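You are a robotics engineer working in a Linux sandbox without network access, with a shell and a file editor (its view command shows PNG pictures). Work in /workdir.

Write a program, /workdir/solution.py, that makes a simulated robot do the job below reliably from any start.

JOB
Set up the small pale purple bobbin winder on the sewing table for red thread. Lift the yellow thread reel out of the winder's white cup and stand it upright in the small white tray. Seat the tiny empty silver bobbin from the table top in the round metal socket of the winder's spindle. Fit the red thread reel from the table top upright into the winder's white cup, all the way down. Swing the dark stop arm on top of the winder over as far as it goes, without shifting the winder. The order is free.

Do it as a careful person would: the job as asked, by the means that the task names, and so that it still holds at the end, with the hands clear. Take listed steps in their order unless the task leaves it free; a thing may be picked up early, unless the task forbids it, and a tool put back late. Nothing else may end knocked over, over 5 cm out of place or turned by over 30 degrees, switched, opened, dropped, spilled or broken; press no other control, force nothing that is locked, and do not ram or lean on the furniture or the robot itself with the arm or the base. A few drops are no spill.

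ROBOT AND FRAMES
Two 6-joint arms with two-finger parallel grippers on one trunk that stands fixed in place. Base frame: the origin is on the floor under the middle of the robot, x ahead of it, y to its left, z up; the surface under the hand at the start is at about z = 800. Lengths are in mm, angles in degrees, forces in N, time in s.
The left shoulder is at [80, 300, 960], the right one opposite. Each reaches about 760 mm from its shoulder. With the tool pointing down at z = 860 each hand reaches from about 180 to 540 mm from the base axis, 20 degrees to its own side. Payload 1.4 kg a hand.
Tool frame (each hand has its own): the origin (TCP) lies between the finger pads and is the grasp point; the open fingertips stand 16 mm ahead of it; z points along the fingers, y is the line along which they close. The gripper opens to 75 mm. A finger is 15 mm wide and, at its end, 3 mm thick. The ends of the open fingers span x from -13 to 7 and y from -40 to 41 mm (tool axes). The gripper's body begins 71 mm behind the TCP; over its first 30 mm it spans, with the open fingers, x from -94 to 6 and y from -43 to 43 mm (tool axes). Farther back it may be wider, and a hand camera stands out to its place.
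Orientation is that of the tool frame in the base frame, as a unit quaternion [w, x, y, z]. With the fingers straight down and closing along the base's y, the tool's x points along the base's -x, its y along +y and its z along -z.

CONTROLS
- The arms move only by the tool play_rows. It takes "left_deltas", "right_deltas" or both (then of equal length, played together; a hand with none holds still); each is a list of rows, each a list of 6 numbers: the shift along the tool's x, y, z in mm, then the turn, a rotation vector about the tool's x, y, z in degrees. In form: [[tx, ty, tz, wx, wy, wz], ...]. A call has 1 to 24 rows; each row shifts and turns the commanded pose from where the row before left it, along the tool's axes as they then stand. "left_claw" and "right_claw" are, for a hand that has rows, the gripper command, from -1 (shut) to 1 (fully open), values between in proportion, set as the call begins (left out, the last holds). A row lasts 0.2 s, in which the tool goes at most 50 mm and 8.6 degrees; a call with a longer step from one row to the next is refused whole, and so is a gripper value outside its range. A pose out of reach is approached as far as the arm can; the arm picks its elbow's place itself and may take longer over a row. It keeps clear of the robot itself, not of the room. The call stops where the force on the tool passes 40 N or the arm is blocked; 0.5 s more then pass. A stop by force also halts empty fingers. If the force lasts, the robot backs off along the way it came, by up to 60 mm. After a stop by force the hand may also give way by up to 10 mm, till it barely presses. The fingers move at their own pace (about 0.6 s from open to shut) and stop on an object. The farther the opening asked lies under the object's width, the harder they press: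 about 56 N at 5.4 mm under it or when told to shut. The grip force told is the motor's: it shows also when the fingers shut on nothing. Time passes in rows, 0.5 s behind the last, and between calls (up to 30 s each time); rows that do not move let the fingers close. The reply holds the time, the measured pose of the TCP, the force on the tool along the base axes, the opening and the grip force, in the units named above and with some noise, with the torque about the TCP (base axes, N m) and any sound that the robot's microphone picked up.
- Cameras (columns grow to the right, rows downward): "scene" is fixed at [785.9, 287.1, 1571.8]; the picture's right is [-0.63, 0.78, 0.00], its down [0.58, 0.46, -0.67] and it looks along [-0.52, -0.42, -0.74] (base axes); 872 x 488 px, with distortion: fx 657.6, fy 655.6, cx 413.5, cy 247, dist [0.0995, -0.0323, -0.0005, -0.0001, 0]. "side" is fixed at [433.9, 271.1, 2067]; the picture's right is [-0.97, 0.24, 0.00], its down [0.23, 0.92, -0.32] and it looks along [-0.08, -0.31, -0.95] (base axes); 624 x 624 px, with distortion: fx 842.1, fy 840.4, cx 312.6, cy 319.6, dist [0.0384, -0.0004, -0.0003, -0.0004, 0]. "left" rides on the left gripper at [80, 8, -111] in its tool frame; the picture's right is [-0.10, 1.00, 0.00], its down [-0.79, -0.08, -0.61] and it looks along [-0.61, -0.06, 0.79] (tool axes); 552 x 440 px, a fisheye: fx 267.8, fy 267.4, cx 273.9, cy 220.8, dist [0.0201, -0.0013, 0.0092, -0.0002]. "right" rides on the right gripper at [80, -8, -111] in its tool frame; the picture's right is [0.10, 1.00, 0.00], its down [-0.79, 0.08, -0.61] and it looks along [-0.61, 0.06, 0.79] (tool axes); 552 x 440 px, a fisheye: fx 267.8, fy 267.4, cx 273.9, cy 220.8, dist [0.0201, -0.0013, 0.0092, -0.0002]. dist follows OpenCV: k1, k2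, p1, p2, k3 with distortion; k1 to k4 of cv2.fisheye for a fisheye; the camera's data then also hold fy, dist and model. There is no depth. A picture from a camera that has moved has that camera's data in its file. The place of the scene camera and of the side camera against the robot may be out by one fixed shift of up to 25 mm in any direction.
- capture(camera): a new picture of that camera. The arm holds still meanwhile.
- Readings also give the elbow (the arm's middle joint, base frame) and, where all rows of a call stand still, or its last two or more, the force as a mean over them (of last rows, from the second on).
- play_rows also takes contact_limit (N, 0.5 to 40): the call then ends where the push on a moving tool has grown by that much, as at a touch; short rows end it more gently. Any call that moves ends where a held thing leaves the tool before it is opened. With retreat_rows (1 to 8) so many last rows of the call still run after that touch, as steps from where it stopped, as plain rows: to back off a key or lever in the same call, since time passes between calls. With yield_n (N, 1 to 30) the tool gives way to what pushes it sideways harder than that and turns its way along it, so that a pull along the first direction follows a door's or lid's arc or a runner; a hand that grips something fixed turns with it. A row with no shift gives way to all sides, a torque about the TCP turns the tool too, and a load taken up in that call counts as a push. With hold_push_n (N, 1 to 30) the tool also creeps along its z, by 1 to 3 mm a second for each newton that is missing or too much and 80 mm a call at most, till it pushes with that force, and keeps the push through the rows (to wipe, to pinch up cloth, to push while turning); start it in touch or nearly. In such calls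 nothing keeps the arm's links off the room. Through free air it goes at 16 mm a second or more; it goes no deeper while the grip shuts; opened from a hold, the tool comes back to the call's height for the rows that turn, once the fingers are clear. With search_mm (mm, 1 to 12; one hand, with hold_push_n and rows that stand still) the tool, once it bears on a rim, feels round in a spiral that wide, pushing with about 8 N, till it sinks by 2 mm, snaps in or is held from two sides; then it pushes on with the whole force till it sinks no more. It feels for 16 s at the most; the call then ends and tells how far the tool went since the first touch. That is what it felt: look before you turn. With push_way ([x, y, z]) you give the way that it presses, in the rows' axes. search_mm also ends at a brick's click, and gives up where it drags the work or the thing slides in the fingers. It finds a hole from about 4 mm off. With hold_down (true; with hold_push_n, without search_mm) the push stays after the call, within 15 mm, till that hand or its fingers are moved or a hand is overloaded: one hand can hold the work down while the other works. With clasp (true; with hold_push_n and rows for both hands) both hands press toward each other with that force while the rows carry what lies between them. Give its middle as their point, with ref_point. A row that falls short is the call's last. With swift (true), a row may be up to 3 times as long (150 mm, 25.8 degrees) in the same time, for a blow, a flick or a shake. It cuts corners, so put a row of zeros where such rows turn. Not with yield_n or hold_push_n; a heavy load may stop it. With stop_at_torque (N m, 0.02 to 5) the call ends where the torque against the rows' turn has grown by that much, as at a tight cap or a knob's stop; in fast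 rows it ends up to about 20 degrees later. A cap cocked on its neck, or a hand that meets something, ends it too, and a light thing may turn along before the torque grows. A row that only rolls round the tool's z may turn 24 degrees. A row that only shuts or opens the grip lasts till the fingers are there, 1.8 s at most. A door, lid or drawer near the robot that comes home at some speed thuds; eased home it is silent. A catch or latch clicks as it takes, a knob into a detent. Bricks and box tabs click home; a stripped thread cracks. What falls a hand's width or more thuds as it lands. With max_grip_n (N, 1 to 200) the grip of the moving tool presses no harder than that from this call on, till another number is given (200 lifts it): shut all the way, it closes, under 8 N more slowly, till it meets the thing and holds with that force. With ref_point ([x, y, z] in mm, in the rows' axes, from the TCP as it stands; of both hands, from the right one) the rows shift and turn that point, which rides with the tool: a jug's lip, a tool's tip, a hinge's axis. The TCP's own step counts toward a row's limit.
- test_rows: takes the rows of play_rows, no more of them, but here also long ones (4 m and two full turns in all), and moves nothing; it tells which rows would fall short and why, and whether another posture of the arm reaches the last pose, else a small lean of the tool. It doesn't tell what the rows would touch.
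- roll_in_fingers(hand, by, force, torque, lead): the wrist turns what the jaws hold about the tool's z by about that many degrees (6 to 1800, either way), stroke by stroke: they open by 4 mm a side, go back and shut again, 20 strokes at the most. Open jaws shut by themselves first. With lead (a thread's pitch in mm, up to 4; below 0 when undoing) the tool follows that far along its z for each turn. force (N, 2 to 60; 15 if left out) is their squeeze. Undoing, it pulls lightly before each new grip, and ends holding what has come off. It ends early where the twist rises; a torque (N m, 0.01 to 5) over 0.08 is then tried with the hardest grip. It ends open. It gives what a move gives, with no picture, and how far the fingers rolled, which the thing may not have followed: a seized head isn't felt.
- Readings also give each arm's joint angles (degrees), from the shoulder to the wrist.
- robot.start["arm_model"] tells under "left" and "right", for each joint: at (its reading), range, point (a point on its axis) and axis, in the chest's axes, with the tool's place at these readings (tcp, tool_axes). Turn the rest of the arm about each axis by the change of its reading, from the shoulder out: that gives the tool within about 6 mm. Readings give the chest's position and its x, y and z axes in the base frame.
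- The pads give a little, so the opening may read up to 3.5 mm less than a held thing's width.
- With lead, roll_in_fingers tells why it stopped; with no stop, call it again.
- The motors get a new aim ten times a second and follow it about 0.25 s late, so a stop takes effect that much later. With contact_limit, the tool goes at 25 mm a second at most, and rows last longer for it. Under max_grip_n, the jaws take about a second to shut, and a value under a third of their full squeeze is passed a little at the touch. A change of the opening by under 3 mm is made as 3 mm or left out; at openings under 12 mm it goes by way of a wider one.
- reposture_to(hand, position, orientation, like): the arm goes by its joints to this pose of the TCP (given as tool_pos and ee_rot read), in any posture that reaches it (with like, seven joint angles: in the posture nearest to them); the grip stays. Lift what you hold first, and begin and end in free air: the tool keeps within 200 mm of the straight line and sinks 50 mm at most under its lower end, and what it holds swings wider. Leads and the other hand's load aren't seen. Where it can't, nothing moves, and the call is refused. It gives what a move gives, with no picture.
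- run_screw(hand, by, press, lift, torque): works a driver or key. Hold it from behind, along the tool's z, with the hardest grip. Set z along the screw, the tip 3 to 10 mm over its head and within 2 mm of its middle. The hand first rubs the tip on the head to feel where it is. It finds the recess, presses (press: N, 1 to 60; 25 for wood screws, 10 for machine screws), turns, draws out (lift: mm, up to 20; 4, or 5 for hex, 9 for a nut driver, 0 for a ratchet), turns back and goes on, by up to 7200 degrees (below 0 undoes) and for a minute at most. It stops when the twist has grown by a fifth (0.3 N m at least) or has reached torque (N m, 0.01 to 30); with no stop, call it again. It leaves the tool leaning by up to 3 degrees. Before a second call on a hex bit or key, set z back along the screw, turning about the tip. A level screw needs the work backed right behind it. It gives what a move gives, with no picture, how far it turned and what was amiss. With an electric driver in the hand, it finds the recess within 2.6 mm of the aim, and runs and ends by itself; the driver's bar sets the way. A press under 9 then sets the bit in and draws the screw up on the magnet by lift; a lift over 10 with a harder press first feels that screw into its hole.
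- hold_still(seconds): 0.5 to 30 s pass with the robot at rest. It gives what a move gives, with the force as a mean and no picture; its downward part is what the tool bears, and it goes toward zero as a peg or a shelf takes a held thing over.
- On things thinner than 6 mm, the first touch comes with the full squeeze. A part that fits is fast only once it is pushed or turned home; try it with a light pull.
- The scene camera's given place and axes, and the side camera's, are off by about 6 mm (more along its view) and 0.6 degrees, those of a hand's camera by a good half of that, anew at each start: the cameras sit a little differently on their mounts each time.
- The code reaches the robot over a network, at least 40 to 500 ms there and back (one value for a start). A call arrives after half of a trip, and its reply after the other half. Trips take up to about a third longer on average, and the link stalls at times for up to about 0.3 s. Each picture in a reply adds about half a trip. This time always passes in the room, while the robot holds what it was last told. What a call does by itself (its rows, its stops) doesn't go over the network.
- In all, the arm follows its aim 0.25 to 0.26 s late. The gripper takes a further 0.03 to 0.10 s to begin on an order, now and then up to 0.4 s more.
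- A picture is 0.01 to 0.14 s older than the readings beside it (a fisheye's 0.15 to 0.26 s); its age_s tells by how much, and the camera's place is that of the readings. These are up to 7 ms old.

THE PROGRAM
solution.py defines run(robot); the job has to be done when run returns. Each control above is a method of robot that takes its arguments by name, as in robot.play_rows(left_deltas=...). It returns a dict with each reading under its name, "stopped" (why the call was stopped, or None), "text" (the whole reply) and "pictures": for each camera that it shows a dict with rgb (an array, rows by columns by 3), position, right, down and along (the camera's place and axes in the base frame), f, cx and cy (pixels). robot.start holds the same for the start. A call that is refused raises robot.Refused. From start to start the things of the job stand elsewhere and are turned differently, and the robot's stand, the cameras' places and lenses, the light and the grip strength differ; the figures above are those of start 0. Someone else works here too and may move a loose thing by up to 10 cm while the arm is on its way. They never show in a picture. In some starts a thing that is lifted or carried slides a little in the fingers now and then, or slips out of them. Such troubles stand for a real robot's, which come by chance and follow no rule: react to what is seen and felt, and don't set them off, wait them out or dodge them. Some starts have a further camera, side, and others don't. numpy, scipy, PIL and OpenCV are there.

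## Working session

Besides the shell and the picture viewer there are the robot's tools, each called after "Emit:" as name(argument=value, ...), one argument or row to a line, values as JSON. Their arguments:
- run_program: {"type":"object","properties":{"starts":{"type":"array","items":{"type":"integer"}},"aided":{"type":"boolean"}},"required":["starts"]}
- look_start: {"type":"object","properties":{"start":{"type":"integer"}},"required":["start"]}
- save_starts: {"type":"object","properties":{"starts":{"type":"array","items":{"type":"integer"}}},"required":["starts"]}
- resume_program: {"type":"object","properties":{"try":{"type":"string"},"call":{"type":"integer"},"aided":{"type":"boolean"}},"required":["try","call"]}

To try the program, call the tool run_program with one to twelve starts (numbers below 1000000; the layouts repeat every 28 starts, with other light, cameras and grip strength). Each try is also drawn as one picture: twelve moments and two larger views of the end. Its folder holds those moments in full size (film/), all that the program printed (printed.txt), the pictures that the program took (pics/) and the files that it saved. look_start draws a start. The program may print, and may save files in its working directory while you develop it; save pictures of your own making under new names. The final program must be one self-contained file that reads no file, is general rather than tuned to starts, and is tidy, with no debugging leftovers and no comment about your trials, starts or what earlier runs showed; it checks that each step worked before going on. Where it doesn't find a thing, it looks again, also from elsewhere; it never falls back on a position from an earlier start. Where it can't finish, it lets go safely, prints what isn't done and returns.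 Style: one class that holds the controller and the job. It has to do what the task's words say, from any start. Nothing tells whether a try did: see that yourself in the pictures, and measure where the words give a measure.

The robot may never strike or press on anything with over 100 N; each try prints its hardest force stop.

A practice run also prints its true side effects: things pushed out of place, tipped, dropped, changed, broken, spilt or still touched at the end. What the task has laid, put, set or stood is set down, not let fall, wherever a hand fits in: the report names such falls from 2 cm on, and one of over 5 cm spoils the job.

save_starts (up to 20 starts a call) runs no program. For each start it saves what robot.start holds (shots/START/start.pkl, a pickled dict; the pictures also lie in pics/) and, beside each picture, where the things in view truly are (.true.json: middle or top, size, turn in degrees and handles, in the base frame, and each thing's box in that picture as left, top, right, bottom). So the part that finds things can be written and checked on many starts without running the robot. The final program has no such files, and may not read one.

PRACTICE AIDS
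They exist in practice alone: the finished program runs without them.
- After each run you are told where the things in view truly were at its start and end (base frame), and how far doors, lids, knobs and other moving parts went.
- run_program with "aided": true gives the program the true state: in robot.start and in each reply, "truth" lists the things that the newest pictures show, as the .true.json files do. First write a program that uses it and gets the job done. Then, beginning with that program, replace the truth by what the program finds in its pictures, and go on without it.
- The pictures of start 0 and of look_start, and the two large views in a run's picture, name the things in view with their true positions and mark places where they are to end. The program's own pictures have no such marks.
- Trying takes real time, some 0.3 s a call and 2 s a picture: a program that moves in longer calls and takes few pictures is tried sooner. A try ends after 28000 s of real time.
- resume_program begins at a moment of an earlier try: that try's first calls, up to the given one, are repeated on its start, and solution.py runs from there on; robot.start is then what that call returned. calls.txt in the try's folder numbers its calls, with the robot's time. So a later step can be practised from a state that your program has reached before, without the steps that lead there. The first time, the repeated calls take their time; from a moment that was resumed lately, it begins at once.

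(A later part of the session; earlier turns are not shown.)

```bash
cd /workdir/dev; sed -n 1,400p p2_job.py
```

```text
# ---------------------------------------------------------------- the job

# Places to look from: reach and heading from the shoulder, height over the table, tilt.
LOOKOUTS = [(300, 0, 160, 15), (380, 15, 185, 15), (420, 27, 185, 15), (440, 42, 185, 15), (480, 22, 140, 38),
            (300, 40, 160, 15), (380, 50, 150, 30), (520, 48, 150, 30), (480, -5, 150, 25), (260, -8, 150, 10)]
RESTS = {"right": (260, 0, 170, 10), "left": (250, -30, 170, 10)}
CARRYING_HEIGHT, REACH = 135.0, 660.0
# How far the hand may pass the table's edge toward the wall.
WALL_GAP = 15.0
# The share of a standing thing's outline that has to lie on edges in the picture.
LEAST_SHARE = {"winder": 0.6, "machine": 0.65, "tray": 0.65, "bobbin": 0.6, "red": 0.42, "yellow": 0.42}

# How each thing is carried. Taking it: its width, the tip's height over its underside, the opening
# that goes round it, and the heights at which the hand looks on the way down. Setting it in its
# holder: the place there, the height that it comes from, how far its far edge dips, how far out
# it starts, how exactly it is lined up, the step (outward, down) by which it is pressed home, and
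# how near the floor it has to be when it is let go. Once it has fallen over: the angles to its
# axis at which the fingers take it, and the lean from which it comes down on its underside.
REEL = dict(width=27.0, tip=30.0, opening=52.0, rises=(45,), dip=0.0, press=(0, 3), down=4.5,
            angles=(55, 128, 110, 90, 72), lean=13.0)
LOADS = {
    "bobbin": SimpleNamespace(width=20.5, tip=6.3, opening=36.0, rises=(45, 18), holder="winder", seat=SOCKET,
                              hover=11.0, dip=8.0, lead=-1.0, across=0.6, press=(2.5, 1), down=2.2,
                              angles=(90, 110, 128), lean=46.0),
    "yellow": SimpleNamespace(**REEL, holder="tray", seat=UP * TRAY_FLOOR, hover=8.0, lead=2.0, across=3.0),
    "red": SimpleNamespace(**REEL, holder="winder", seat=CUP, hover=19.0, lead=1.2, across=1.0),
}
# The hand's tilts for a standing thing, the best first, and the most that it takes on the open table.
TILTS, RIGHTING_TILT = (38, 44, 32, 50, 26, 57), 45.0
# A way to hold a thing: the tool's pose in the thing's frame, the width there, and the opening.
Grasp = namedtuple("Grasp", "tool width opening")
STEPS = {"bobbin": "the empty bobbin is not seated in the spindle's socket",
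         "yellow": "the yellow reel is not standing in the tray",
         "red": "the red reel is not down in the cup",
         "lever": "the stop arm is not swung over"}


def spread_of(name, frame, depth=0.0):
    """How far a thing that is measured anew may be from its noted pose, in shift and in turn."""
    if name not in LOADS:
        return (10, 10, 3, 1, 1, 3) if name == "winder" else (10, 10, 1, 0.3, 0.3, 3)
    if is_fallen(frame):
        return (20, 20, 2, 6, 6, 10) if name in REELS else (20, 20, 1, 1, 1, 10)
    return (0.5, 0.5, 1, 10, 10, 0.01) if name == "bobbin" and depth else (20, 20, 20, 0.1, 0.1, 0.01)


def is_convincing(view, name, fit, expected):
    """Whether a fit shows the thing; less is asked where it is expected. A standing reel needs its colour, too."""
    if fit.count < (20 if expected else 30):
        return False
    if is_fallen(fit.frame):
        return fit.share > (0.45 if expected else 0.58)
    return fit.share > LEAST_SHARE[name] and (name not in REELS or shows_colour(view, name, fit.frame))


def upright_grasp(name, tilt, bank=0):
    """The grasp of a standing thing. Banked to one side, the hand gets nearer to something tall."""
    load = LOADS[name]
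    tool = pose((-1.5, 0, load.tip), turn(AHEAD * bank)) @ hand_pose(np.zeros(3), 0, tilt)
    return Grasp(tool, load.width, load.opening)


def side_grasps(name):
    """The grasps of a thing on its side. The first stands it up; the others serve to lay it elsewhere."""
    load, height, grasps = LOADS[name], height_of(name), []
    for angle in load.angles:
        slant = level(angle)[0]
        tip = 4.5 - FINGER[0, 2] * max(0, slant), 0, height / 2 - 7 - 10 * slant
        grasps.append(Grasp(hand_pose(tip, 0, angle), load.width, load.width + 15))
    by_ends = Grasp(pose((-12, 3, height / 2), np.c_[LEFT, UP, AHEAD]), height, height + 18)
    return grasps + [by_ends] * (name in REELS)


class Job:
    def __init__(self, robot):
        self.robot, self.reading = robot, robot.start
        self.hands = {side: self.new_hand(side) for side in ("right", "left")}
        self.hand = self.hands["left"]
        self.undone = list(STEPS)
        self.held = self.grasp = self.grip = None
        self.wall = self.bare = None
        self.margins = dict.fromkeys(LOADS, 0)

    def new_hand(self, side):
        """All that is known of an arm: as told by the robot, and as it proves to be."""
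        arm = arm_of(self.reading, side)
        mount = inverse(self.told_pose(side)) @ eye_of(self.reading["pictures"][side])
        return SimpleNamespace(side=side, told=arm, arm=arm, mount=mount, gain=None, aim=arm["rest"],
                               sag=np.zeros(6), friction=FRICTION, places={})

    @property
    def places(self):
        """The poses of the things, as the working hand has measured them."""
        return self.hand.places

    # ------------------------------------------------------------ readings

    def told_pose(self, side):
        w, x, y, z = self.reading[side + "_ee_rot"]
        return pose(self.reading[side + "_tool_pos"], Rotation.from_quat([x, y, z, w]).as_matrix())

    def angles(self):
        rounded = np.array(self.reading[self.hand.side + "_joint angles"])[JOINTS]
        return rounded + joint_step(self.hand.told, rounded, self.told_pose(self.hand.side), damping=0.05)[0]

    def tool(self):
        return forward(self.hand.arm, self.angles())[0]

    def width(self):
        return self.reading[self.hand.side + "_width"]

    # ------------------------------------------------------------ moving

    def play(self, aims, rest=1, **options):
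        """Leads the arm's aim through these joint angles and waits some rows. False if it ends short."""
        hand, rows = self.hand, []
        for aim in aims:
            rows += rows_between(hand.told, hand.aim, aim)
            hand.aim = aim
        rows += [[0.0] * 6] * rest
        for first in range(0, len(rows), 24):
            self.reading = self.robot.play_rows(**{hand.side + "_deltas": rows[first:first + 24]}, **options)
            if self.reading["stopped"] or "out of reach" in self.reading["text"]:
                hand.aim = self.angles()
                return False
        return True

    def follow(self, path, learn=True):
        """Moves through joint angles, aiming beyond each by the joint's sag and friction.

        In free air, what is missing at the end teaches both.
        """
        hand, path = self.hand, np.vstack([self.angles(), path])
        steps = np.diff(path, axis=0)
        ways = np.clip(steps / 0.1, -1, 1)
        aims = path[1:] + hand.sag + ways * hand.friction
        if not self.play([aims[0] - steps[0], *aims] if len(aims) > 1 else aims):
            return False
        if learn:
            missing = np.clip(path[-1] - self.angles(), -0.6, 0.6)
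            hand.sag = hand.sag + 0.35 * missing
            hand.friction = np.clip(hand.friction + 0.2 * missing * ways[-1], 0, 1.5)
        return True

    def glide(self, *targets, pace=30.0, learn=True):
        """Moves in straight lines through tool poses, so many mm a row."""
        path, frame = [self.angles()], self.tool()
        for target in targets:
            step = step_between(frame, target)
            count = int(max(np.linalg.norm(step[:3]) / pace, np.linalg.norm(step[3:]) / 5)) + 1
            for share in np.linspace(0, 1, count + 1)[1:]:
                angles = solve_joints(self.hand.arm, nudged(frame, share * step), path[-1])
                if angles is not None:
                    path.append(angles)
            if angles is None:
                return False
            frame = target
        return self.follow(path[1:], learn)

    def joints_for(self, shift, joints):
        """The change of a few joints that shifts the tool; friction keeps the others still."""
        change = np.zeros(6)
        change[joints] = np.linalg.lstsq(forward(self.hand.arm, self.angles())[1][:3, joints], shift, rcond=None)[0]
        return change

    def lower(self, depth):
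        """Sinks by the shoulder alone, which keeps the hand true to its line."""
        shares = np.linspace(0, 1, int(depth / 6) + 2)[1:, None]
        return self.follow(self.angles() + shares * self.joints_for(-UP * depth, [1]), learn=False)

    def press(self, shift):
        """Shifts the aim further, whether or not the hand has followed it so far."""
        return self.play([self.hand.aim + self.joints_for(shift, [0, 1, 2])])

    def rise(self, height):
        return self.glide(shifted(self.tool(), UP * height), pace=8)

    def is_near(self, target, distance):
        return np.linalg.norm(step_between(self.tool(), target)[:3]) < distance

    def settle(self, target, across=1.5, upright=2.0):
        """Brings the tool to a pose, correcting till it is within so many mm across and in height.

        Where it stays far off, something is in its way: it gives up, and drops what the moves have taught.
        """
        learned, far_moves = (self.hand.sag, self.hand.friction), 0
        for _ in range(14):
            miss = step_between(self.tool(), target)
            if np.linalg.norm(miss[:3]) > 5 or np.linalg.norm(miss[3:]) > 2:
                far_moves += 1
                moved = far_moves < 6 and self.glide(target, pace=8) and self.is_near(target, 15)
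            elif np.hypot(*miss[:2]) > across or abs(miss[2]) > upright:
                shift = miss[:3] * [1, 1, abs(miss[2]) > upright]
                moved = self.follow([self.angles() + self.joints_for(shift, [0, 1, 3])])
            else:
                return True
            if not moved:
                self.hand.sag, self.hand.friction = learned
                break
        return False

    def outward(self, point):
        """The heading from the shoulder to a point."""
        return bearing(point - self.hand.arm["points"][0])

    def can_reach(self, target, opening):
        """Whether the arm gets to a tool pose, and the hand is clear of the sewing machine there."""
        seed, machine = np.array([self.outward(target[:3, 3]), 40, 70, 40, 90, 0]), self.places.get("machine")
        return solve_joints(self.hand.arm, target, seed) is not None and (
            machine is None or gap_to(apply(target, np.vstack(gripper_solids(opening))), "machine", machine) > 1)

    def overhead(self, frame):
        """The pose above this one at carrying height, drawn back as far as is needed to get there."""
        tip = apply(frame, TIP)
        high = shifted(frame, UP * max(0, TABLE + CARRYING_HEIGHT - tip[2]))
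        ways = level(self.outward(tip)), AHEAD
        drawn_back = (shifted(high, -back * way) for back in range(0, 200, 10) for way in ways)
        return next((target for target in drawn_back if self.can_reach(target, self.width())), frame)

    def travel(self, target):
        """Goes to a pose, over the top of all that stands on the table unless it is close by.

        A wide turn of the wrist goes by way of its middle posture.
        """
        step = step_between(self.tool(), target)
        if np.hypot(*step[:2]) < 15 and np.linalg.norm(step[3:]) < 30:
            return self.glide(target, pace=15)
        start, end = self.overhead(self.tool()), self.overhead(target)
        middle = (apply(start, TIP) + apply(end, TIP)) / 2
        by_way = [self.overhead(hand_pose(middle, self.outward(middle), 15))] * int(np.linalg.norm(step[3:]) > 100)
        return self.glide(start, *by_way, end, target)

    def go_to_lookout(self, reach, heading, height, tilt):
        shoulder = self.hand.arm["points"][0]
        heading *= -np.sign(shoulder[1])
        target = hand_pose([*shoulder[:2], TABLE + height] + reach * level(heading), heading, tilt)
        return (self.wall is None or self.clearance(target, 75) > 20) and self.travel(target)

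    def set_jaws(self, opening):
        self.play([], rest=4, **{self.hand.side + "_claw": float(np.clip(opening / 38 - 1, -1, 1))})

    def change_to(self, side):
        """Draws the working hand back to its own side and goes on with the other."""
        self.go_to_lookout(*RESTS[self.hand.side])
        self.hand = self.hands[side]

    # ------------------------------------------------------------ seeing

    def picture(self):
        self.play([], rest=1)
        return self.robot.capture(camera=self.hand.side)["pictures"][self.hand.side]

    def look(self):
        picture, tool = self.picture(), self.tool()
        view = view_of(picture, tool @ self.hand.mount, self.hand.gain)
        return covered(view, [apply(tool, solid) for solid in gripper_solids(self.width())])

    def look_at(self, point):
        """Looks at a point from just over it, or from as far short of it as is needed to stay clear."""
        heading = self.outward(point)
        poses = (self.overhead(hand_pose(point - back * level(heading), heading, 36)) for back in range(0, 300, 30))
        self.travel(next((frame for frame in poses if self.clearance(frame, 75) > 10), self.tool()))
        return self.look()

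    def adjust_camera(self):
        """Balances the colours on the table, and finds the camera's true place from the fingers."""
        hand, picture = self.hand, self.picture()
        view = view_of(picture, self.tool() @ hand.mount, 1.0)
        below = apply(self.tool(), TIP) * [1, 1, 0] + box_points((0, -90, TABLE), (120, 90, TABLE), 12)
        gain = WOOD / np.median(sample(view["rgb"], project(view, below)[None])[0], axis=0)
        view, rows = view_of(picture, hand.mount, gain), finger_outline(self.width())
        start = scan_outline(view, lambda eye: rows, np.eye(4), grid((AHEAD, 8, 1), (LEFT, 8, 1), (UP, 8, 2)))
        fit = fit_outline(view, lambda eye: rows, start, (5, 5, 5, 0.4, 0.4, 0.4), expected=np.eye(4))
        if fit.share > 0.6:
            hand.mount, hand.gain = inverse(fit.frame) @ hand.mount, gain
        return fit.share > 0.6

    def calibrate(self):
        """Learns the arm's true joint zeros from views of the winder, and takes stock of the table."""
        hand, views, sightings = self.hand, [], []
        for lookout in LOOKOUTS:
            if self.go_to_lookout(*lookout) and (hand.gain is not None or self.adjust_camera()):
                views.append((self.angles(), self.look()))
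                frame = spot_winder(views[-1][1]).frame
                if frame is not None:
                    sightings.append((self.angles(), inverse(views[-1][1]["eye"]) @ frame))
            if len(sightings) >= 4 and len(views) >= 5:
                break
        if len(sightings) < 3:
            return False
        seen = forward(hand.told, sightings[-1][0])[0] @ hand.mount @ sightings[-1][1]
        guess = standing([*seen[:2, 3], TABLE], bearing(seen[:3, 0]))
        hand.arm, self.places["winder"] = calibrated(hand.told, hand.mount, sightings, guess)
        views = [{**view, "eye": forward(hand.arm, angles)[0] @ hand.mount} for angles, view in views]
        for name in ("yellow", "tray", "red", "bobbin", "machine"):
            self.note(name, best_of(self.spot(view, name, fallen=False) for view in views))
        if self.wall is None:
            self.wall, self.bare = table_map([self.without(view, self.places) for view in views])
        return True

    def without(self, view, names):
        """The view with these things hidden, and what the hand holds. The machine stands behind all else."""
        solids = [apply(self.places[name], box_points(middle - half, middle + half))
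                  for name in names if name != "machine" for middle, half in boxes_of(name)]
        return covered(view, solids + ([solid_of(self.held, self.tool() @ self.grip)] if self.held else []), margin=4)

    def depth_of(self, name, frame):
        """How deep a thing at this pose is sunk in the socket or the cup. Zero if it is out of them or on a rim."""
        local = apply(inverse(self.places["winder"]), frame[:3, 3])
        return max([0] + [rim - local[2] for middle, rim in ((SOCKET, SOCKET_RIM), (CUP, CUP_RIM))
                          if name in LOADS and np.hypot(*(local - middle)[:2]) < 10 and local[2] < rim - 3])

    def guesses(self, view, name, fallen):
        """Poses near which a thing may be, each with the view to try it in and how far to seek round it.

        A load may be on the table, in the tray or on the winder, and a reel in the cup.
        """
        if name in REELS:
            yield view, standing(apply(self.places["winder"], CUP)), 4
        shoulders = np.array([hand.arm["points"][0] for hand in self.hands.values()])
        for base, height in ((None, 0), ("tray", TRAY_FLOOR), ("winder", BODY_TOP)):
            if base is not None and not (name in LOADS and base in self.places):
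                continue
            where = self.without(view, set(self.places) - {name, base})
            for point in patches(where, name, TABLE + height):
                if np.hypot(*(shoulders - point).T[:2]).min() > REACH or base and (
                        gap_to(point[None], base, self.places[base]) > 12):
                    continue
                if name in LOADS:
                    yield where, standing(point), 14
                else:
                    yield from ((where, standing(point, yaw), 24) for yaw in range(-90, 90, 10))
                if fallen and name in LOADS and (name, base) != ("bobbin", "winder"):
                    yield from ((where, lying(name, point, yaw), 12) for yaw in range(0, 180, 15))

    def spot(self, view, name, fallen=True):
        """The best fit of a thing anywhere in the picture, standing or, if that is allowed, fallen."""
        view, fits = self.without(view, []), []
        if name == "winder":
            return spot_winder(view)
        for where, guess, far in self.guesses(view, name, fallen):
            outline = sunk(KINDS[name][0], self.depth_of(name, guess))
            start = scan_outline(where, outline, guess, grid((AHEAD, far, 2), (LEFT, far, 2)))
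            upright = 20, 20, 0.5, 0.1, 0.1, 0.01 if name in LOADS else 10
            fit = fit_outline(where, outline, start, spread_of(name, guess) if is_fallen(guess) else upright)
            if is_convincing(where, name, fit, expected=False) and not (
                    name == "bobbin" and self.depth_of(name, fit.frame)):
                fits.append(fit)
        return best_of(fits)

    def note(self, name, fit):
        """Notes where a thing was found, with a standing one set plumb. False if it was not found."""
        if fit.count:
            point = fit.frame[:3, 3]
            yaw = self.outward(point) if name in LOADS else bearing(fit.frame[:3, 0])
            self.places[name] = fit.frame if is_fallen(fit.frame) else standing(point, yaw)
        return fit.count > 0

    def find(self, name):
        """Looks for a thing from where the hand is, then from each lookout, and makes sure from close by."""
        if name != "winder":
            self.places.pop(name, None)
        for lookout in (None, *LOOKOUTS):
            fit = self.spot(self.look(), name) if lookout is None or self.go_to_lookout(*lookout) else NO_FIT
            view = self.look_at(middle_of(name, fit.frame)) if fit.count else None
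            if view and self.note(name, self.spot(view, name)):
                if "machine" in self.places:
                    self.track(view, "machine")
                if name in REELS:
                    self.find_top(name)
                return True
        return False

    def find_top(self, name):
        """Looks at one end of a reel, and turns its noted pose over if its top is the other way."""
        noted, top, bottom = self.places[name], None, None
        for aside in (0, 140, -140):
            view = self.look_at(middle_of(name, noted) + aside * noted[:3, 2] * [1, 1, 0])
            if self.track(view, name):
                top, bottom = (shows_hole(view, end) for end in (self.places[name], flipped(name, self.places[name])))
            if top is not None or bottom is not None:
                break
        self.places[name] = flipped(name, noted) if top is False or bottom else noted

    def track(self, view, name, far=10):
        """Measures a thing anew near its noted place. False if it is not there.

        A standing bobbin is then fitted by its lower flange's pale face, as the shadow round it makes it look near.
        """
        noted, view = self.places[name], self.without(view, [])
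        depth = self.depth_of(name, noted)
        outline, spread = sunk(KINDS[name][0], depth), spread_of(name, noted, depth)
        start = scan_outline(view, outline, noted, grid((AHEAD, far, 1), (LEFT, far, 1)))
        fit = fit_outline(view, outline, start, spread, expected=noted)
        if not is_convincing(view, name, fit, expected=True):
            return False
        if name == "bobbin" and not (depth or is_fallen(noted)):
            finer = fit_outline(view, lambda eye: bobbin_outline(eye, PALE), fit.frame, spread, expected=noted)
```

```bash
cd /workdir/dev; sed -n 401,800p p2_job.py; cat tail.py
```

```text
            fit = finer if finer.share > 0.5 else fit
        self.places[name] = fit.frame
        return True

    def still_held(self):
        return self.width() > self.grasp.width - 6

    def track_held(self, view, far):
        """Measures how the held thing sits in the fingers, which keep it in their middle. False if it is not made out.

        It is taken to have slid far or tipped only where that fits much better.
        """
        tool, outline = self.tool(), KINDS[self.held][0]
        hand = standing(apply(tool, TIP), bearing(np.cross(tool[:3, 1], UP)))
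        view, noted = {**view, "eye": inverse(hand) @ view["eye"]}, inverse(hand) @ tool @ self.grip

        def fit_near(frame, spread):
            start = scan_outline(view, outline, frame, grid((UP, far, 0.5)))
            return fit_outline(view, outline, start, spread, (3, 2, 1.5), frame)

        fit = fit_near(noted, (0.4, 0.01, 3, 0.01, 1, 0.01))
        if fit.share < 0.6:
            frames = (pose(axes=turn(LEFT * tip)) @ shifted(noted, -UP * drop)
                      for drop in np.arange(0, LOADS[self.held].tip, 6) for tip in (0, 12, -12))
            slid = best_of(fit_near(frame, (3, 0.01, 3, 0.01, 5, 0.01)) for frame in frames)
            fit = slid if slid.share > fit.share + 0.2 and slid.count > fit.count else fit
        if fit.share > 0.5 and fit.count > 15:
            self.grip = inverse(tool) @ hand @ fit.frame
        return fit.share > 0.3

    def lever_angle(self, view):
        """How far the stop arm is swung. None if it is not made out."""
        winder = self.places["winder"]
        fit = best_of(fit_outline(view, lever_outline, lever_at(winder, angle), (0.2, 0.2, 0.2, 0.01, 0.01, 10))
                      for angle in range(0, 40, 4))
        return -bearing((inverse(winder) @ fit.frame)[:3, 0]) if fit.share > 0.55 and fit.count > 10 else None

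    # ------------------------------------------------------------ planning

    def home_of(self, name):
        """Where the middle of a thing's underside is to end."""
        return apply(self.places[LOADS[name].holder], LOADS[name].seat)

    def clearance(self, tool, opening, but=None):
        """The least gap between the hand and the wall and the things, or its body and the table."""
        camera = self.hand.mount[:3, 3] + box_points((-18,) * 3, (18,) * 3, 3)
        local = np.vstack(gripper_solids(opening) + [camera])
        points = apply(tool, local)
        gaps = [gap_to(points, name, frame) for name, frame in self.places.items() if name != but]
        return min(*gaps, points[local[:, 2] < -40, 2].min() - TABLE, points[:, 1].min() - self.wall + WALL_GAP)

    def gets_at(self, name, frame, grasp, gap):
        """Whether the hand reaches a thing at this pose with this grasp, and keeps a gap to all else."""
        tool = frame @ grasp.tool
        return (apply(tool, np.vstack(gripper_solids(grasp.opening)))[:, 2].min() > solid_of(name, frame)[:, 2].min()
                and self.clearance(tool, grasp.opening, name) > gap
                and all(self.can_reach(shifted(tool, UP * rise), grasp.opening) for rise in (0, 45)))

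    def facing(self, name, point, grasp, gap, dip=0.0):
        """The thing upright on a point, turned so that the hand gets at it from as near behind as can be."""
        frames = (pose(point, turn(UP * (self.outward(point) + swing)) @ turn(LEFT * dip))
                  for swing in (0, 8, -8, 16, -16, 25, -25, 35, -35, 50, -50))
        return next((frame for frame in frames if self.gets_at(name, frame, grasp, gap)), None)

    def rolled(self, name, frame, grasp, gap):
        """The thing's frame turned about its axis, as little as will let the hand get at it."""
        frames = (frame @ pose(axes=turn(UP * roll)) for roll in (0, 12, -12, 22, -22, 38, -38))
        return next((frame for frame in frames if self.gets_at(name, frame, grasp, gap)), None)

    def plan(self, name, goal, dip=0.0):
        """The frame of a standing thing and the grasp by which it can be brought to a goal, or None."""
        for gap, tilt in itertools.product((12, 6, 2), TILTS):
            grasp = upright_grasp(name, tilt)
            frame = self.facing(name, self.places[name][:3, 3], grasp, gap + self.margins[name])
            if frame is not None and self.facing(name, goal, grasp, 2, dip) is not None:
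                return frame, grasp
        return None

    def free_spots(self, name, near):
        """Some places on the bare table that are well clear of all else, the nearest first."""
        spots = CELLS[::10, ::10][self.bare[::10, ::10] > 50] + UP * TABLE
        spots = spots[np.linalg.norm(spots - self.hands["right"].arm["points"][0], axis=1) < 540]
        others = [(other, frame) for other, frame in self.places.items() if other != name]
        return list(itertools.islice((spot for spot in spots[np.argsort(np.linalg.norm(spots - near, axis=1))]
                                      if all(gap_to(spot[None], *other) > 60 for other in others)), 0, 60, 3))

    def resting_place(self, name, grasp, near, anyhow):
        """Where a thing in this grasp can be set on the table: upright if the grasp allows it, or else
        lying, either anyhow or so that it can be stood up from there. None if there is no such place."""
        load, lean = LOADS[name], max(0, 180 - lean_of(grasp.tool) - RIGHTING_TILT)
        if lean < load.lean:
            on_edge = UP * load.width / 2 * level(lean)[1]
            frames = (self.facing(name, spot + on_edge, grasp, 4, lean) for spot in self.free_spots(name, near))
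        else:
            near, righting = self.hand.arm["points"][0] + 300 * AHEAD, side_grasps(name)[0]
            laid = (lying(name, spot, yaw) for spot in self.free_spots(name, near) for yaw in range(0, 360, 30))
            frames = (self.rolled(name, frame, grasp, 8) for frame in laid
                      if anyhow or self.gets_at(name, frame, righting, 15))
        return next((frame for frame in frames if frame is not None), None)

    def ways_to_take(self, name):
        """The frames and grasps by which the hand gets at a thing, whichever way up it is."""
        noted = self.places[name]
        grasps = side_grasps(name) if 45 < lean_of(noted) < 135 else [
            upright_grasp(name, tilt, bank) for bank in (0, 10, -10) for tilt in TILTS]
        for gap, grasp, over in itertools.product((6, 1), grasps, (False, True)):
            frame = self.rolled(name, flipped(name, noted) if over else noted, grasp, gap + self.margins[name])
            if frame is not None and over and name in REELS:
                yield flipped(name, frame), grasp._replace(tool=flipped(name, np.eye(4)) @ grasp.tool)
            elif frame is not None:
                yield frame, grasp

    # ------------------------------------------------------------ handling

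    def pick(self, name, frame, grasp):
        """Takes a thing, measuring it again at each stage of the way down.

        If the hand is held up on the way, it keeps a wider margin to all else the next time.
        """
        self.places[name], rises, sightings = frame, LOADS[name].rises, []

        def above(rise):
            return shifted(self.places[name] @ grasp.tool, UP * rise)

        self.set_jaws(grasp.opening)
        self.travel(above(rises[0]))
        for rise in (*rises, 0, 0):
            there = self.settle(above(rise), *((2, 3) if rise else (1.2, 0.9)))
            view = self.look()
            if not there or not self.track(view, name, 8 if sightings else 24):
                self.margins[name] += 0 if there else 3
                del self.places[name]
                return False
            sightings.append((view["eye"][:3, 3], self.places[name][:3, 3]))
            axes = (self.places[name] if is_fallen(frame) else frame)[:3, :3]
            self.places[name] = pose(crossing(sightings, frame[2, 3]), axes)
        return self.seize(name, self.places.pop(name), grasp)

    def seize(self, name, frame, grasp):
        """Shuts the jaws on a thing at this pose and lifts it. False if it does not come along."""
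        self.set_jaws(0)
        if abs(self.width() - grasp.width) > 5:
            self.set_jaws(grasp.opening)
            return False
        self.held, self.grasp, self.grip = name, grasp, inverse(self.tool()) @ frame
        self.grip[1, 3] -= middle_of(name, self.grip)[1]
        self.rise(25)
        return self.still_held()

    def release(self):
        """Takes the push off the held thing, lets go of it and lifts the hand clear."""
        self.held = None
        self.follow([self.angles()], learn=False)
        self.set_jaws(self.grasp.width + 10)
        self.rise(45)

    def insert(self, name, frame, lead):
        """Lowers the held thing into its holder, turned as in the frame. True once it is seen to be down.

        The bobbin goes in with its far edge first, and is slid outward till the socket's wall stops it.
        """
        load, way = LOADS[name], level(bearing(frame[:3, 0]))

        def above(rise):
            return pose(self.home_of(name) + UP * rise + lead * way, frame[:3, :3]) @ inverse(self.grip)

        def measure(far=0):
            view = self.look()
            return self.still_held() and (not far or self.track_held(view, far)) and self.track(view, load.holder, 12)

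        if not (self.travel(above(load.hover + 22)) and measure(8)):
            return False
        for _ in range(4):
            self.settle(above(load.hover), load.across, 1.5)
            if not (self.is_near(above(load.hover), 5) and measure()):
                return False
            if np.hypot(*step_between(self.tool(), above(load.hover))[:2]) < load.across + 0.2:
                break
        self.lower(load.hover + 3)
        for slack in (0, 1, 1, 1):
            if not measure():
                return False
            if (self.tool() @ self.grip)[2, 3] < self.home_of(name)[2] + load.down + slack:
                return True
            self.press(load.press[0] * way - load.press[1] * UP)
        return False

    def put(self, name):
        """Sets the held thing in its holder. After a failure that is sought anew, and the bobbin starts farther in."""
        load = LOADS[name]
        self.track_held(self.look(), 4)
        for failures in range(3):
            frame = self.facing(name, self.home_of(name), self.grasp, 2, load.dip)
            if frame is None:
                return False
            if self.insert(name, frame, load.lead - failures * load.press[0] / 2):
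                self.release()
                self.places[name] = standing(self.home_of(name))
                return True
            self.glide(self.overhead(self.tool()), pace=10)
            if not (self.still_held() and (self.track(self.look(), load.holder) or self.find(load.holder))):
                return False
        return False

    def free_hand(self, anyhow=True):
        """Sets what the hand may still hold on a free spot of the table."""
        name, near = self.held, self.tool()[:3, 3]
        frame = self.resting_place(name, self.grasp, near, anyhow) if name and self.still_held() else None
        if frame is not None:
            target = frame @ inverse(self.grip)
            if self.travel(shifted(target, UP * 30)):
                self.settle(shifted(target, UP * 8), 3, 2)
            if self.still_held() and self.is_near(target, 20):
                self.lower(15)
                self.release()
        if name and not self.still_held():
            self.held = None

    def move_out(self, name):
        """Brings a thing to the open table, and a fallen one a stage nearer to standing. False if it can't."""
        for anyhow in (False, True):
            for frame, grasp in self.ways_to_take(name):
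                if self.resting_place(name, grasp, frame[:3, 3], anyhow) is not None:
                    self.pick(name, frame, grasp)
                    self.free_hand(anyhow)
                    return True
        return False

    def fetch(self, name):
        """Has the left hand bring a thing to where the right hand gets at it. False if it can't."""
        if "machine" not in self.places:
            return False
        self.hands["left"].places.setdefault("machine", self.places["machine"])
        self.change_to("left")
        tried = ("winder" in self.places or self.calibrate()) and self.find(name) and self.move_out(name)
        self.change_to("right")
        self.places.pop(name, None)
        return tried

    def clear_socket(self):
        """Takes out a bobbin that may be cocked in the socket or lie on its rim, and sets it on the table."""
        grasp = upright_grasp("bobbin", TILTS[0])
        self.set_jaws(grasp.opening)
        for rise in (30, 0):
            frame = self.facing("bobbin", self.home_of("bobbin") + UP * (4 + rise), grasp, 2)
            if frame is None or not (self.travel(frame @ grasp.tool) and self.track(self.look(), "winder", 12)):
                return
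        if self.settle(frame @ grasp.tool):
            self.seize("bobbin", frame, grasp)
        self.free_hand()

    def carry(self, name):
        """Brings a thing to its holder. One that has fallen over or is out of reach is first moved."""
        load = LOADS[name]
        for _ in range(6):
            if self.held or not all(thing in self.places or self.find(thing) for thing in (load.holder, name)):
                return
            fallen = is_fallen(self.places[name])
            plan = None if fallen else self.plan(name, self.home_of(name), load.dip)
            if plan is None:
                if not (fallen and self.move_out(name) or self.fetch(name)):
                    return
            elif self.pick(name, *plan) and self.put(name):
                return
            self.free_hand()

    def swing_lever(self):
        """Pushes the stop arm over with the shut fingers, in steps that shrink, till it gives no more."""
        heading = bearing(self.places["winder"][:3, 0]) - 12
        way = level(heading + 90)

        def beside(angle, rise):
            return hand_pose(apply(lever_at(self.places["winder"], angle), (-54, -22, rise - 1.5)), heading, 36)

        def measure():
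            view = self.look()
            return self.lever_angle(view) if self.track(view, "winder", 12) else None

        self.set_jaws(0)
        self.travel(beside(0, 45))
        angle = measure()
        if angle is None:
            return
        self.settle(beside(angle, 0))
        self.glide(shifted(self.tool(), 6 * way), pace=4, learn=False)
        aimed = self.tool()[:3, 3] @ way
        for _ in range(16):
            seen = measure()
            at_stop = seen is not None and LEVER_TRAVEL - 3 < seen < angle + 0.5
            if at_stop or aimed - self.tool()[:3, 3] @ way > 8:
                break
            angle, step = (angle, 2.5) if seen is None else (seen, np.clip(0.7 * (LEVER_TRAVEL - 2 - seen), 2.5, 8))
            aimed += step
            self.press(way * step)
        self.glide(shifted(self.tool(), -8 * way), pace=4, learn=False)
        self.rise(45)

    # ------------------------------------------------------------ checking

    def is_home(self, name):
        """Whether a thing's noted place is in its holder."""
        load = LOADS[name]
        if name not in self.places or load.holder not in self.places:
            return False
        off = np.abs(apply(inverse(self.places[load.holder]), self.places[name][:3, 3]) - load.seat)
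        limits = {"bobbin": (3, 3, 2.5), "red": (7, 7, 5), "yellow": (*TRAY_HALF - 10, 6)}[name]
        return (off < limits).all() and lean_of(self.places[name]) < 8

    def inspect(self, step):
        """Takes a close look at the result of a step."""
        holder = "winder" if step == "lever" else LOADS[step].holder
        for _ in range(2):
            if holder not in self.places and not self.find(holder):
                return False
            point = apply(self.places[holder], PIVOT + LEVER_MIDDLE) if step == "lever" else self.home_of(step)
            view = self.look_at(point)
            if self.track(view, holder, 12):
                break
            self.find(holder)
        else:
            return False
        if step == "lever":
            angle = self.lever_angle(view)
            return angle is not None and angle > LEVER_TRAVEL - 1.2
        self.places[step] = standing(self.home_of(step))
        if step == "bobbin":
            gap, face = socket_shades(view, self.places["winder"])
            if gap < min(0.52, face / 2) and self.track(view, step, 0) and self.is_home(step):
                return True
        elif self.track(view, step, 16 if step == "yellow" else 2):
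            if shows_hole(view, self.places[step]) is not False:
                return self.is_home(step)
        del self.places[step]
        return False

    def work(self):
        """Does the steps, checking each, and then checks them all once more."""
        for _ in range(2):
            for step in list(self.undone):
                for _ in range(3):
                    self.free_hand()
                    if self.held:
                        return
                    if step == "lever":
                        self.swing_lever()
                    elif step != "red" or "yellow" not in self.undone:
                        self.carry(step)
                    if self.inspect(step):
                        self.undone.remove(step)
                        break
                    if step == "bobbin" and not self.held:
                        self.clear_socket()
            self.undone = [step for step in STEPS if step in self.undone or not self.inspect(step)]
            if not self.undone:
                break

    def run(self):
        try:
            self.change_to("right")
            if self.calibrate():
                self.work()
            else:
                print("The winder was not found.")
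            self.go_to_lookout(*RESTS["right"])
        except self.robot.Refused as refusal:
            print("A move was refused:", refusal)
            self.free_hand()
        for step in self.undone:
            print("Not done:", STEPS[step])


def run(robot):
    Job(robot).run()
```

```bash
cd /workdir/dev; cat y13.py; echo ----; cat y12.py; echo ----; cat f_resume.py; echo ----; cat f_cut.py; echo ---; cat shim.py; echo ---; cat f_fetch.py
```

```text
exec(open('y8.py').read().split("if __name__")[0])
MB[3]=((28,214,188),(112,243,272))
def true_solids(width):
    S=gripper_solids(width)+[(80,0,-111)+box_points((-18,)*3,(18,)*3,3)]
    return np.vstack(S+[box_points((-94,s*(width/2+20),-68),(4,s*(width/2+32),-58),12) for s in(-1,1)]+[box_points((-94,-43,-101),(6,43,-68),16)])
_job=job
def job(w,b,r,side):
    j=_job(w,b,r,side); j.margins=dict.fromkeys(LOADS,0); j.reading={'left_width':36,'right_width':36}
    for h in j.hands.values(): h.places['machine']=standing(w+[-45,280,0])
    return j
def path_gap(j,a,b,w,op=36):
    P=true_solids(op); return min(mgap(apply(nudged(a,s*step_between(a,b)),P),w) for s in np.linspace(0,1,9))
def one(a):
    w,b,r=a
    for k,side in enumerate(('right','left')):
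        j=job(w,b,r,side); j.places['bobbin']=standing(b,j.outward(b))
        p=j.plan('bobbin',j.home_of('bobbin'),8.0) if k==0 else next((q for q in j.ways_to_take('bobbin') if j.resting_place('bobbin',q[1],b,False) is not None),None)
        if p:
            T=p[0]@p[1].tool; o=j.overhead(shifted(T,UP*45)); h=j.outward(b)
            look=next(f for f in (j.overhead(hand_pose(b-back*level(h),h,36)) for back in range(0,300,30)) if j.clearance(f,75)>10)
            return k,min(tgap(j,T,36,w),path_gap(j,look,o,w)),180-lean_of(p[1].tool),o[2,3],*b[:2]-w[:2]+[580,-90],bearing(T[:3,2]),tgap(j,T,36,w),o[0,3]-T[0,3]
    return 2,99,0,999,*b[:2]-w[:2]+[580,-90],0,0,0
if __name__=='__main__':
    S=[s for s in samples(6000) if mgap(s[1][None],s[0])<75 or s[1][0]-s[0][0]>-40]
    S=S[::3]+[(LAY[27][0],np.array([621+dx,108+dy,800.]),LAY[27][2]) for dx,dy in((0,0),(3,3),(-3,3),(0,6))]
    with mp.Pool() as P: R=np.array(P.map(one,S,5))
    print([(R[:,0]==k).sum() for k in range(3)],'hit',(R[:,1]<4).sum(),(R[:,1]<10).sum(),R[:,3].min()); print(R[(R[:,1]<7)|(R[:,0]==2)].round(0)); print(R[-4:].round(0))
    show(S,R)
----
exec(open('lib.py').read())
import time
D=pickle.load(open('maps.pkl','rb'))
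def test(L,idx,places,side):
    j=Job.__new__(Job); j.held=None; j.hands={k:SimpleNamespace(**h) for k,h in L['hands'].items()}; j.hand=j.hands[side]; j.hand.places=dict(places)
    T0=places['winder']@standing((-45,280,0)); t=time.time()
    F=[j.spot(view(L,i)[0],'machine',False) for i in idx]
    return [np.r_[step_between(T0,f.frame)[[0,1,5]],f.share,f.count,f.distance] if f.count else np.full(6,np.nan) for f in F+[best_of(F)]],time.time()-t
R=[test(d,range(5),d['places'],'right') for d in D[::2]]; print(np.mean([r[1] for r in R])); R=np.array([r[0] for r in R])
for i in range(6): print(i,np.isnan(R[:,i,0]).sum(),'\n',np.nanpercentile(R[:,i],[0,50,100],axis=0))
for p in ['/workdir/runs/032_start111/log.pkl']+sorted(glob.glob('/workdir/runs/018*/log.pkl'))[:2]:
    L=load(p); idx=[i for i,l in enumerate(L['log']) if l['side']=='left' and l['gain'] is not None][:14]
    if not idx: continue
    pl=next(L['log'][i]['places'] for i in idx if L['log'][i]['places'])
    print(p); print(np.array(test(L,idx,pl,'left')[0]))
----

_run0 = run
class Fresh:
    def __init__(s, robot):
        s.r = robot; s.Refused = robot.Refused
        old = pickle.load(open('/workdir/shots/%d/start.pkl' % RESUMED, 'rb'))
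        r = robot.play_rows(left_deltas=[[0.0] * 6] * 2, right_deltas=[[0.0] * 6] * 2, left_claw=1, right_claw=1)
        pics = {k: robot.capture(camera=k)['pictures'][k] for k in ('left', 'right')}
        s.start = {**old, **r, 'pictures': pics}
    def __getattr__(s, k): return getattr(s.r, k)
_init = Dev.__init__
def init(s, robot):
    _init(s, robot)
    for side in ('right', 'left'):
        s.hand = s.hands[side]; s.hand.aim = s.angles()
Dev.__init__ = init
def run(robot): _run0(Fresh(robot))
RESUMED = 111
----

_say = Dev.say
class Cut(Exception): pass
def say(s, *a, **k):
    _say(s, *a, **k)
    if s.robot.n > 190: raise Cut
Dev.say = say
_r = run
def run(robot):
    try: _r(robot)
    except Cut: pass
---


import pickle, time, traceback
np.set_printoptions(precision=1, suppress=True, linewidth=200)
LAST = [None]; _fit = fit_outline
def fit_outline(*a, **k):
    r = _fit(*a, **k); LAST[0] = (round(float(r[1]), 2), r[2]); return r
class Spy:
    def __init__(s, robot):
        s.r = robot; s.start = robot.start; s.Refused = robot.Refused; s.job = None; s.calls = []; s.n = 0
    def __getattr__(s, k):
        f = getattr(s.r, k)
        def g(**kw):
            r = f(**kw); s.n += 1
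            if k == 'play_rows' and r['stopped']: s.job.say('STOPPED', r['stopped'], force=True)
            if k == 'play_rows' and 'heard' in r['text'].lower() + str(r.keys()): s.job.say('SOUND', [l for l in r['text'].split('\n') if 'heard' in l.lower()])
            if k == 'play_rows' and 'out of reach' in r['text']: s.job.say('SHORT', force=True)
            s.last = r
            return r
        return g
def traced(name, force=False):
    def f(s, *a, **k):
        s.say('>', name, *[x for x in a if isinstance(x, (str, float, int))]); r = getattr(Job, name)(s, *a, **k)
        s.say('<', name, *[x for x in a if isinstance(x, str)], r, force=force and r is False); return r
    return f
class Dev(Job):
    def __init__(s, robot):
        spy = Spy(robot); spy.job = s; s.log = []; s.moves = []; s.lines = []; s.truth = None
        super().__init__(spy)
    def say(s, *a, force=False):
        line = ' '.join(str(np.round(x, 2)) if isinstance(x, (float, np.floating)) else str(x) for x in a)
        s.lines.append(f"[{s.robot.n} v{len(s.log) - 1} t{s.reading['t']:.0f}] " + line)
        if force: print(s.lines[-1])
    def picture(s):
        p = super().picture(); s.truth = s.robot.last.get('truth')
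        s.log.append(dict(p=dict(p), side=s.hand.side, q=s.angles(), tool=s.tool(), mount=s.hand.mount, gain=s.hand.gain, width=s.width(), truth=s.truth,
                          places=dict(s.places), held=s.held, grip=s.grip, n=s.robot.n, force=s.reading[s.hand.side + '_force']))
        return p
    def follow(s, path, learn=True):
        q0 = s.angles(); tr = np.c_[s.hand.sag, s.hand.friction]; a0 = s.hand.aim
        ok = super().follow(path, learn)
        s.moves.append(dict(q0=q0, path=np.array(path), q=s.angles(), aim=s.hand.aim, aim0=a0, trail=tr, learn=learn, side=s.hand.side, force=s.reading[s.hand.side + '_force'], n=s.robot.n))
        return ok
    def settle(s, target, *a, **k):
        n = len(s.moves); ok = super().settle(target, *a, **k)
        if not ok or len(s.moves) - n > 5: s.say('settle', len(s.moves) - n, step_between(target, s.tool()), ok)
        return ok
    def true(s, name):
        T = s.truth or []; cup = [t for t in T if t['name'] == 'winder reel cup' and 'top' in t]
        if cup: s.origin = np.array(cup[0]['top']) - CUP
        me = apply(inverse(s.places[LOADS[name].holder]), (s.tool() @ s.grip if s.held == name else s.places[name])[:3, 3]) - LOADS[name].seat
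        c = [t for t in T if t['name'] == {'bobbin': 'empty bobbin'}.get(name, 'thread reel') and 'centre' in t]
        if not c or not hasattr(s, 'origin') or name == 'yellow': return f'me {me}'
        t = min(c, key=lambda t: np.linalg.norm(t['centre'][:2] - s.origin[:2] - LOADS[name].seat[:2] - me[:2]))
        return f"me {me} true {np.r_[t['centre'][:2], t['foot_top_z'][0]] - s.origin - LOADS[name].seat} tilt {t['tilt']}"
    def track(s, view, name, *a):
        old = s.places[name]; ok = super().track(view, name, *a)
        s.say('track', name, ok, s.places[name][:3, 3], step_between(old, s.places[name])[:3], s.fit, 'lean %.0f' % lean_of(s.places[name]) if name in LOADS else '', s.true(s.held) if s.held else '')
        return ok
    def track_held(s, view, far):
        old = s.grip; ok = super().track_held(view, far); T = s.tool(); a = inverse(T @ old) @ T @ s.grip
        s.say('held', s.held, 'w', s.width(), step_between(np.eye(4), a)[[0, 2, 4]], s.fit, 'tip', apply(inverse(s.grip), TIP), ok); return ok
    def spot(s, view, name, fallen=True):
        f = super().spot(view, name, fallen); s.say('spot', name, *([f.frame[:3, 3], 'lean %.0f' % lean_of(f.frame), float(f.share), f.count, round(f.distance)] if f.count else ['none'])); return f
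    def plan(s, name, *a):
        r = super().plan(name, *a); s.say('plan', name, s.hand.side, (round(bearing(r[0][:3, 0])), round(180 - lean_of(r[1].tool))) if r else None); return r
    def resting_place(s, name, grasp, near, anyhow):
        r = super().resting_place(name, grasp, near, anyhow)
        s.say('resting', name, anyhow, 'angle %.0f' % (180 - lean_of(grasp.tool)), *([middle_of(name, r), 'lean %.0f' % lean_of(r)] if r is not None else [None])); return r
    def find_top(s, name):
        super().find_top(name); s.say('top', name, s.places[name][:3, 2], [(t['centre'], t['tilt'], t['yaw']) for t in s.truth or [] if t['name'] == 'thread reel' and np.linalg.norm(t['centre'] - middle_of(name, s.places[name])) < 40])
    def lever_angle(s, view):
        a = super().lever_angle(view)
        t = [t for t in s.truth or [] if 'stop arm' in t['name']]
        s.say('lever', a, apply(inverse(s.places['winder']), apply(s.tool(), TIP)), s.reading[s.hand.side + '_force'], {k: v for k, v in t[0].items() if k == 'now'} if t else '')
        return a
    def calibrate(s):
        r = super().calibrate(); s.say('cal', r, s.hand.told['rest'] - s.hand.arm['rest'], s.wall); return r
    pick = traced('pick', True); put = traced('put', True); inspect = traced('inspect', True); find = traced('find', True); fetch = traced('fetch')
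    free_hand = traced('free_hand'); move_out = traced('move_out'); swing_lever = traced('swing_lever'); release = traced('release')
    @property
    def fit(s): return LAST[0]
    def save(s):
        pickle.dump(dict(log=s.log, moves=s.moves, hands={k: vars(h) for k, h in s.hands.items()}, wall=s.wall, bare=s.bare), open('log.pkl', 'wb'))
        open('say.txt', 'w').write('\n'.join(s.lines) + '\n')
def run(robot):
    j = Dev(robot)
    try: j.run()
    finally: j.save()
---


_plan = Dev.plan; USED = []
def plan(s, name, *a):
    if name == 'bobbin' and not USED:
        USED.append(1); return None
    return _plan(s, name, *a)
Dev.plan = plan
```

```bash
cd /workdir/dev; cat y8.py; cat lib.py | head -40; nproc; cat ../runs/029_start111/printed.txt | head -20; ls ../runs | tail -8
```

```text
exec(open('lib.py').read())
import json,multiprocessing as mp
D=pickle.load(open('maps.pkl','rb')); H0=D[0]['hands']
LAY=[]
for s in range(28):
    T=[t for f in glob.glob(f'/workdir/shots/{s}/pics/*.true.json') for t in (lambda J:J if isinstance(J,list) else J.get('things',J))(json.load(open(f)))]
    g=lambda n:[np.array(t['centre']) for t in T if t['name']==n and 'centre' in t]
    w=g('winder reel cup') ; w=(g('bobbin winder')[0] if g('bobbin winder') else g('bobbin winder stop arm')[0]+[0,63,0])*[1,1,0]+UP*800
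    LAY.append((w,g('empty bobbin')[0]*[1,1,0]+UP*800,[r for r in g('thread reel') if r[2]<850][0]*[1,1,0]+UP*800))
# true machine, relative to the winder
MB=[((-40,240,0),(164,700,60)),((18,243,0),(122,365,275)),((18,243,175),(122,700,275)),((28,222,188),(112,243,272)),((0,280,120),(20,320,160)),((4,280,225),(20,310,255)),((-50,270,20),(-40,290,45))]
def mgap(P,w):
    l=P-w; return min(np.linalg.norm(np.maximum(np.maximum(np.array(a)-l,l-np.array(b)),0),axis=1).min() for a,b in MB)
def true_solids(width):
    return np.vstack(gripper_solids(width)+[box_points((-94,s*(width/2+20),-68),(4,s*(width/2+32),-58),4) for s in(-1,1)]+[(80,0,-111)+box_points((-18,)*3,(18,)*3,3)])
def job(w,b,r,side,cls=None):
    j=(cls or Job).__new__(cls or Job); j.held=None
    j.hands={k:SimpleNamespace(side=k,arm=h['told'],told=h['told'],mount=h['mount'],places={'winder':standing(w),'tray':standing(w+[-160,-20,0]),'yellow':standing(w+CUP),'red':standing(r),'bobbin':standing(b)}) for k,h in H0.items()}
    j.hand=j.hands[side]; j.wall=w[1]-340
    C=CELLS[...,:2]-w[:2]
    j.room=2*cv2.distanceTransform(1-((C[...,0]>-40+MAPX)&(C[...,1]>240+MAPY)).astype(np.uint8),cv2.DIST_L2,5)
    j.bare=2*cv2.distanceTransform(((C[...,0]>-270)&(C[...,1]>-340)&~((C[...,0]>-40)&(C[...,1]>240))).astype(np.uint8),cv2.DIST_L2,5)
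    return j
MAPX,MAPY=14,28
def samples(n,margin=25):
    rng=np.random.default_rng(1); out=[]
    while len(out)<n:
        w,b,r=LAY[rng.integers(28)]; p=b+rng.uniform(50,100)*level(rng.uniform(0,360))
        if p[0]-w[0]<-255 or mgap(p[None],w)<margin or gap_to(p[None],'winder',standing(w))<margin or gap_to(p[None],'tray',standing(w+[-160,-20,0]))<margin: continue
        out.append((w,p,r))
    return out
def tgap(j,T,op,w):
    P=true_solids(op); a=shifted(T,UP*45); o=j.overhead(a)
    return min(mgap(apply(F,P),w) for F in [T,a]+[nudged(a,s*step_between(a,o)) for s in(0.33,0.66,1)])
def one(a):
    w,b,r=a; j=job(w,b,r,'right'); p=j.plan('bobbin',j.home_of('bobbin'),8.0)
    if p: return 0,tgap(j,p[0]@p[1].tool,36,w),180-lean_of(p[1].tool)
    j=job(w,b,r,'left'); p=next(j.ways_to_take('bobbin'),None) if not j.places.update(bobbin=standing(b,j.outward(b))) else 0
    if p: return 1,tgap(j,p[0]@p[1].tool,36,w),180-lean_of(p[1].tool)
    return 2,99,0
def show(S,R):
    R=np.array(R); print('right',(R[:,0]==0).mean(),'left',(R[:,0]==1).mean(),'none',(R[:,0]==2).mean(),'true gap<4',(R[:,1]<4).mean(),'<10',(R[:,1]<10).mean())
    ims=[]
    for ww in ((580,-90),(530,-90),(580,-140)):
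        im=np.full((500,520,3),255,np.uint8); P=lambda x,y:(int(380-y),int(720-x))
        cv2.rectangle(im,P(ww[0]-55,ww[1]-90),P(ww[0]+55,ww[1]+90),(200,100,200),1)
        cv2.rectangle(im,P(ww[0]-195,ww[1]-85),P(ww[0]-125,ww[1]+45),(100,100,100),1)
        for a,b in MB: cv2.rectangle(im,P(ww[0]+a[0],ww[1]+a[1]),P(ww[0]+b[0],ww[1]+b[1]),(100,100,100),1)
        for (w,b,r),q in zip(S,R):
            if tuple(w[:2])==ww:
                cv2.circle(im,P(*b[:2]),2,[(0,160,0),(255,0,0),(0,0,255)][int(q[0])],-1)
                if q[1]<4: cv2.circle(im,P(*b[:2]),5,(0,0,0),1)
        ims.append(im)
    sheet(ims,3)
if __name__=='__main__':
    S=samples(1500)
    with mp.Pool() as P: R=P.map(one,S,10)
    show(S,R)
import pickle, sys
for f in ('p1_helpers','p2_job'): exec(open(f'/workdir/dev/{f}.py').read())
np.set_printoptions(precision=2, suppress=True, linewidth=200)
import glob
def load(run):
    p=glob.glob(f'/workdir/runs/{run}*/log.pkl')[0] if '/' not in run else run
    return pickle.load(open(p,'rb'))
def view(L,i,cover=True):
    l=L['log'][i]; H=L['hands'][l['side']]; T=forward(H['arm'],l['q'])[0]
    V=view_of(l['p'],T@H['mount'],H['gain'])
    if cover: V=covered(V,[apply(T,s) for s in gripper_solids(l['width'])])
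    return V,T,l
def crop(V,centre,half=60,k=5,marks=(),hid=True,gamma=1.0):
    c=project(V,np.array(centre,float)) if len(centre)==3 else np.array(centre)
    x0,y0=int(c[0])-half,int(c[1])-half
    im=np.clip(255*(np.clip(V['rgb'],0,255)/255)**gamma,0,255).astype(np.uint8)[...,::-1].copy()
    M=np.array([[k,0,-k*x0+ (k-1)/2],[0,k,-k*y0+(k-1)/2]],float)
    o=cv2.warpAffine(im,M,(2*half*k,2*half*k),flags=cv2.INTER_CUBIC)
    if hid:
        h=cv2.warpAffine(V['hidden'],M,(2*half*k,2*half*k),flags=cv2.INTER_NEAREST)
        o[cv2.morphologyEx(h,cv2.MORPH_GRADIENT,np.ones((2,2)))>0]=(255,0,255)
    for px,col in marks:
        for p in np.atleast_2d(px):
            if len(p)==0: continue
            q=M@np.r_[p,1]; cv2.circle(o,(int(round(q[0])),int(round(q[1]))),1,col,-1)
    return o
def outl(V,name,frame,col=(0,255,0)):
    o=KINDS[name][0] if isinstance(name,str) else name
    return (lay_out(V,o,frame)[1],col)
def sheet(ims,cols=3,name='m.png'):
    h=max(i.shape[0] for i in ims); w=max(i.shape[1] for i in ims)
    ims=[cv2.copyMakeBorder(i,0,h-i.shape[0]+2,0,w-i.shape[1]+2,cv2.BORDER_CONSTANT) for i in ims]
    while len(ims)%cols: ims.append(0*ims[0])
    cv2.imwrite('/workdir/dev/'+name,np.vstack([np.hstack(ims[i:i+cols]) for i in range(0,len(ims),cols)]))
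2
Not done: the empty bobbin is not seated in the spindle's socket
029_start106
029_start107
029_start108
029_start109
029_start110
029_start111
030_start111
032_start111
```

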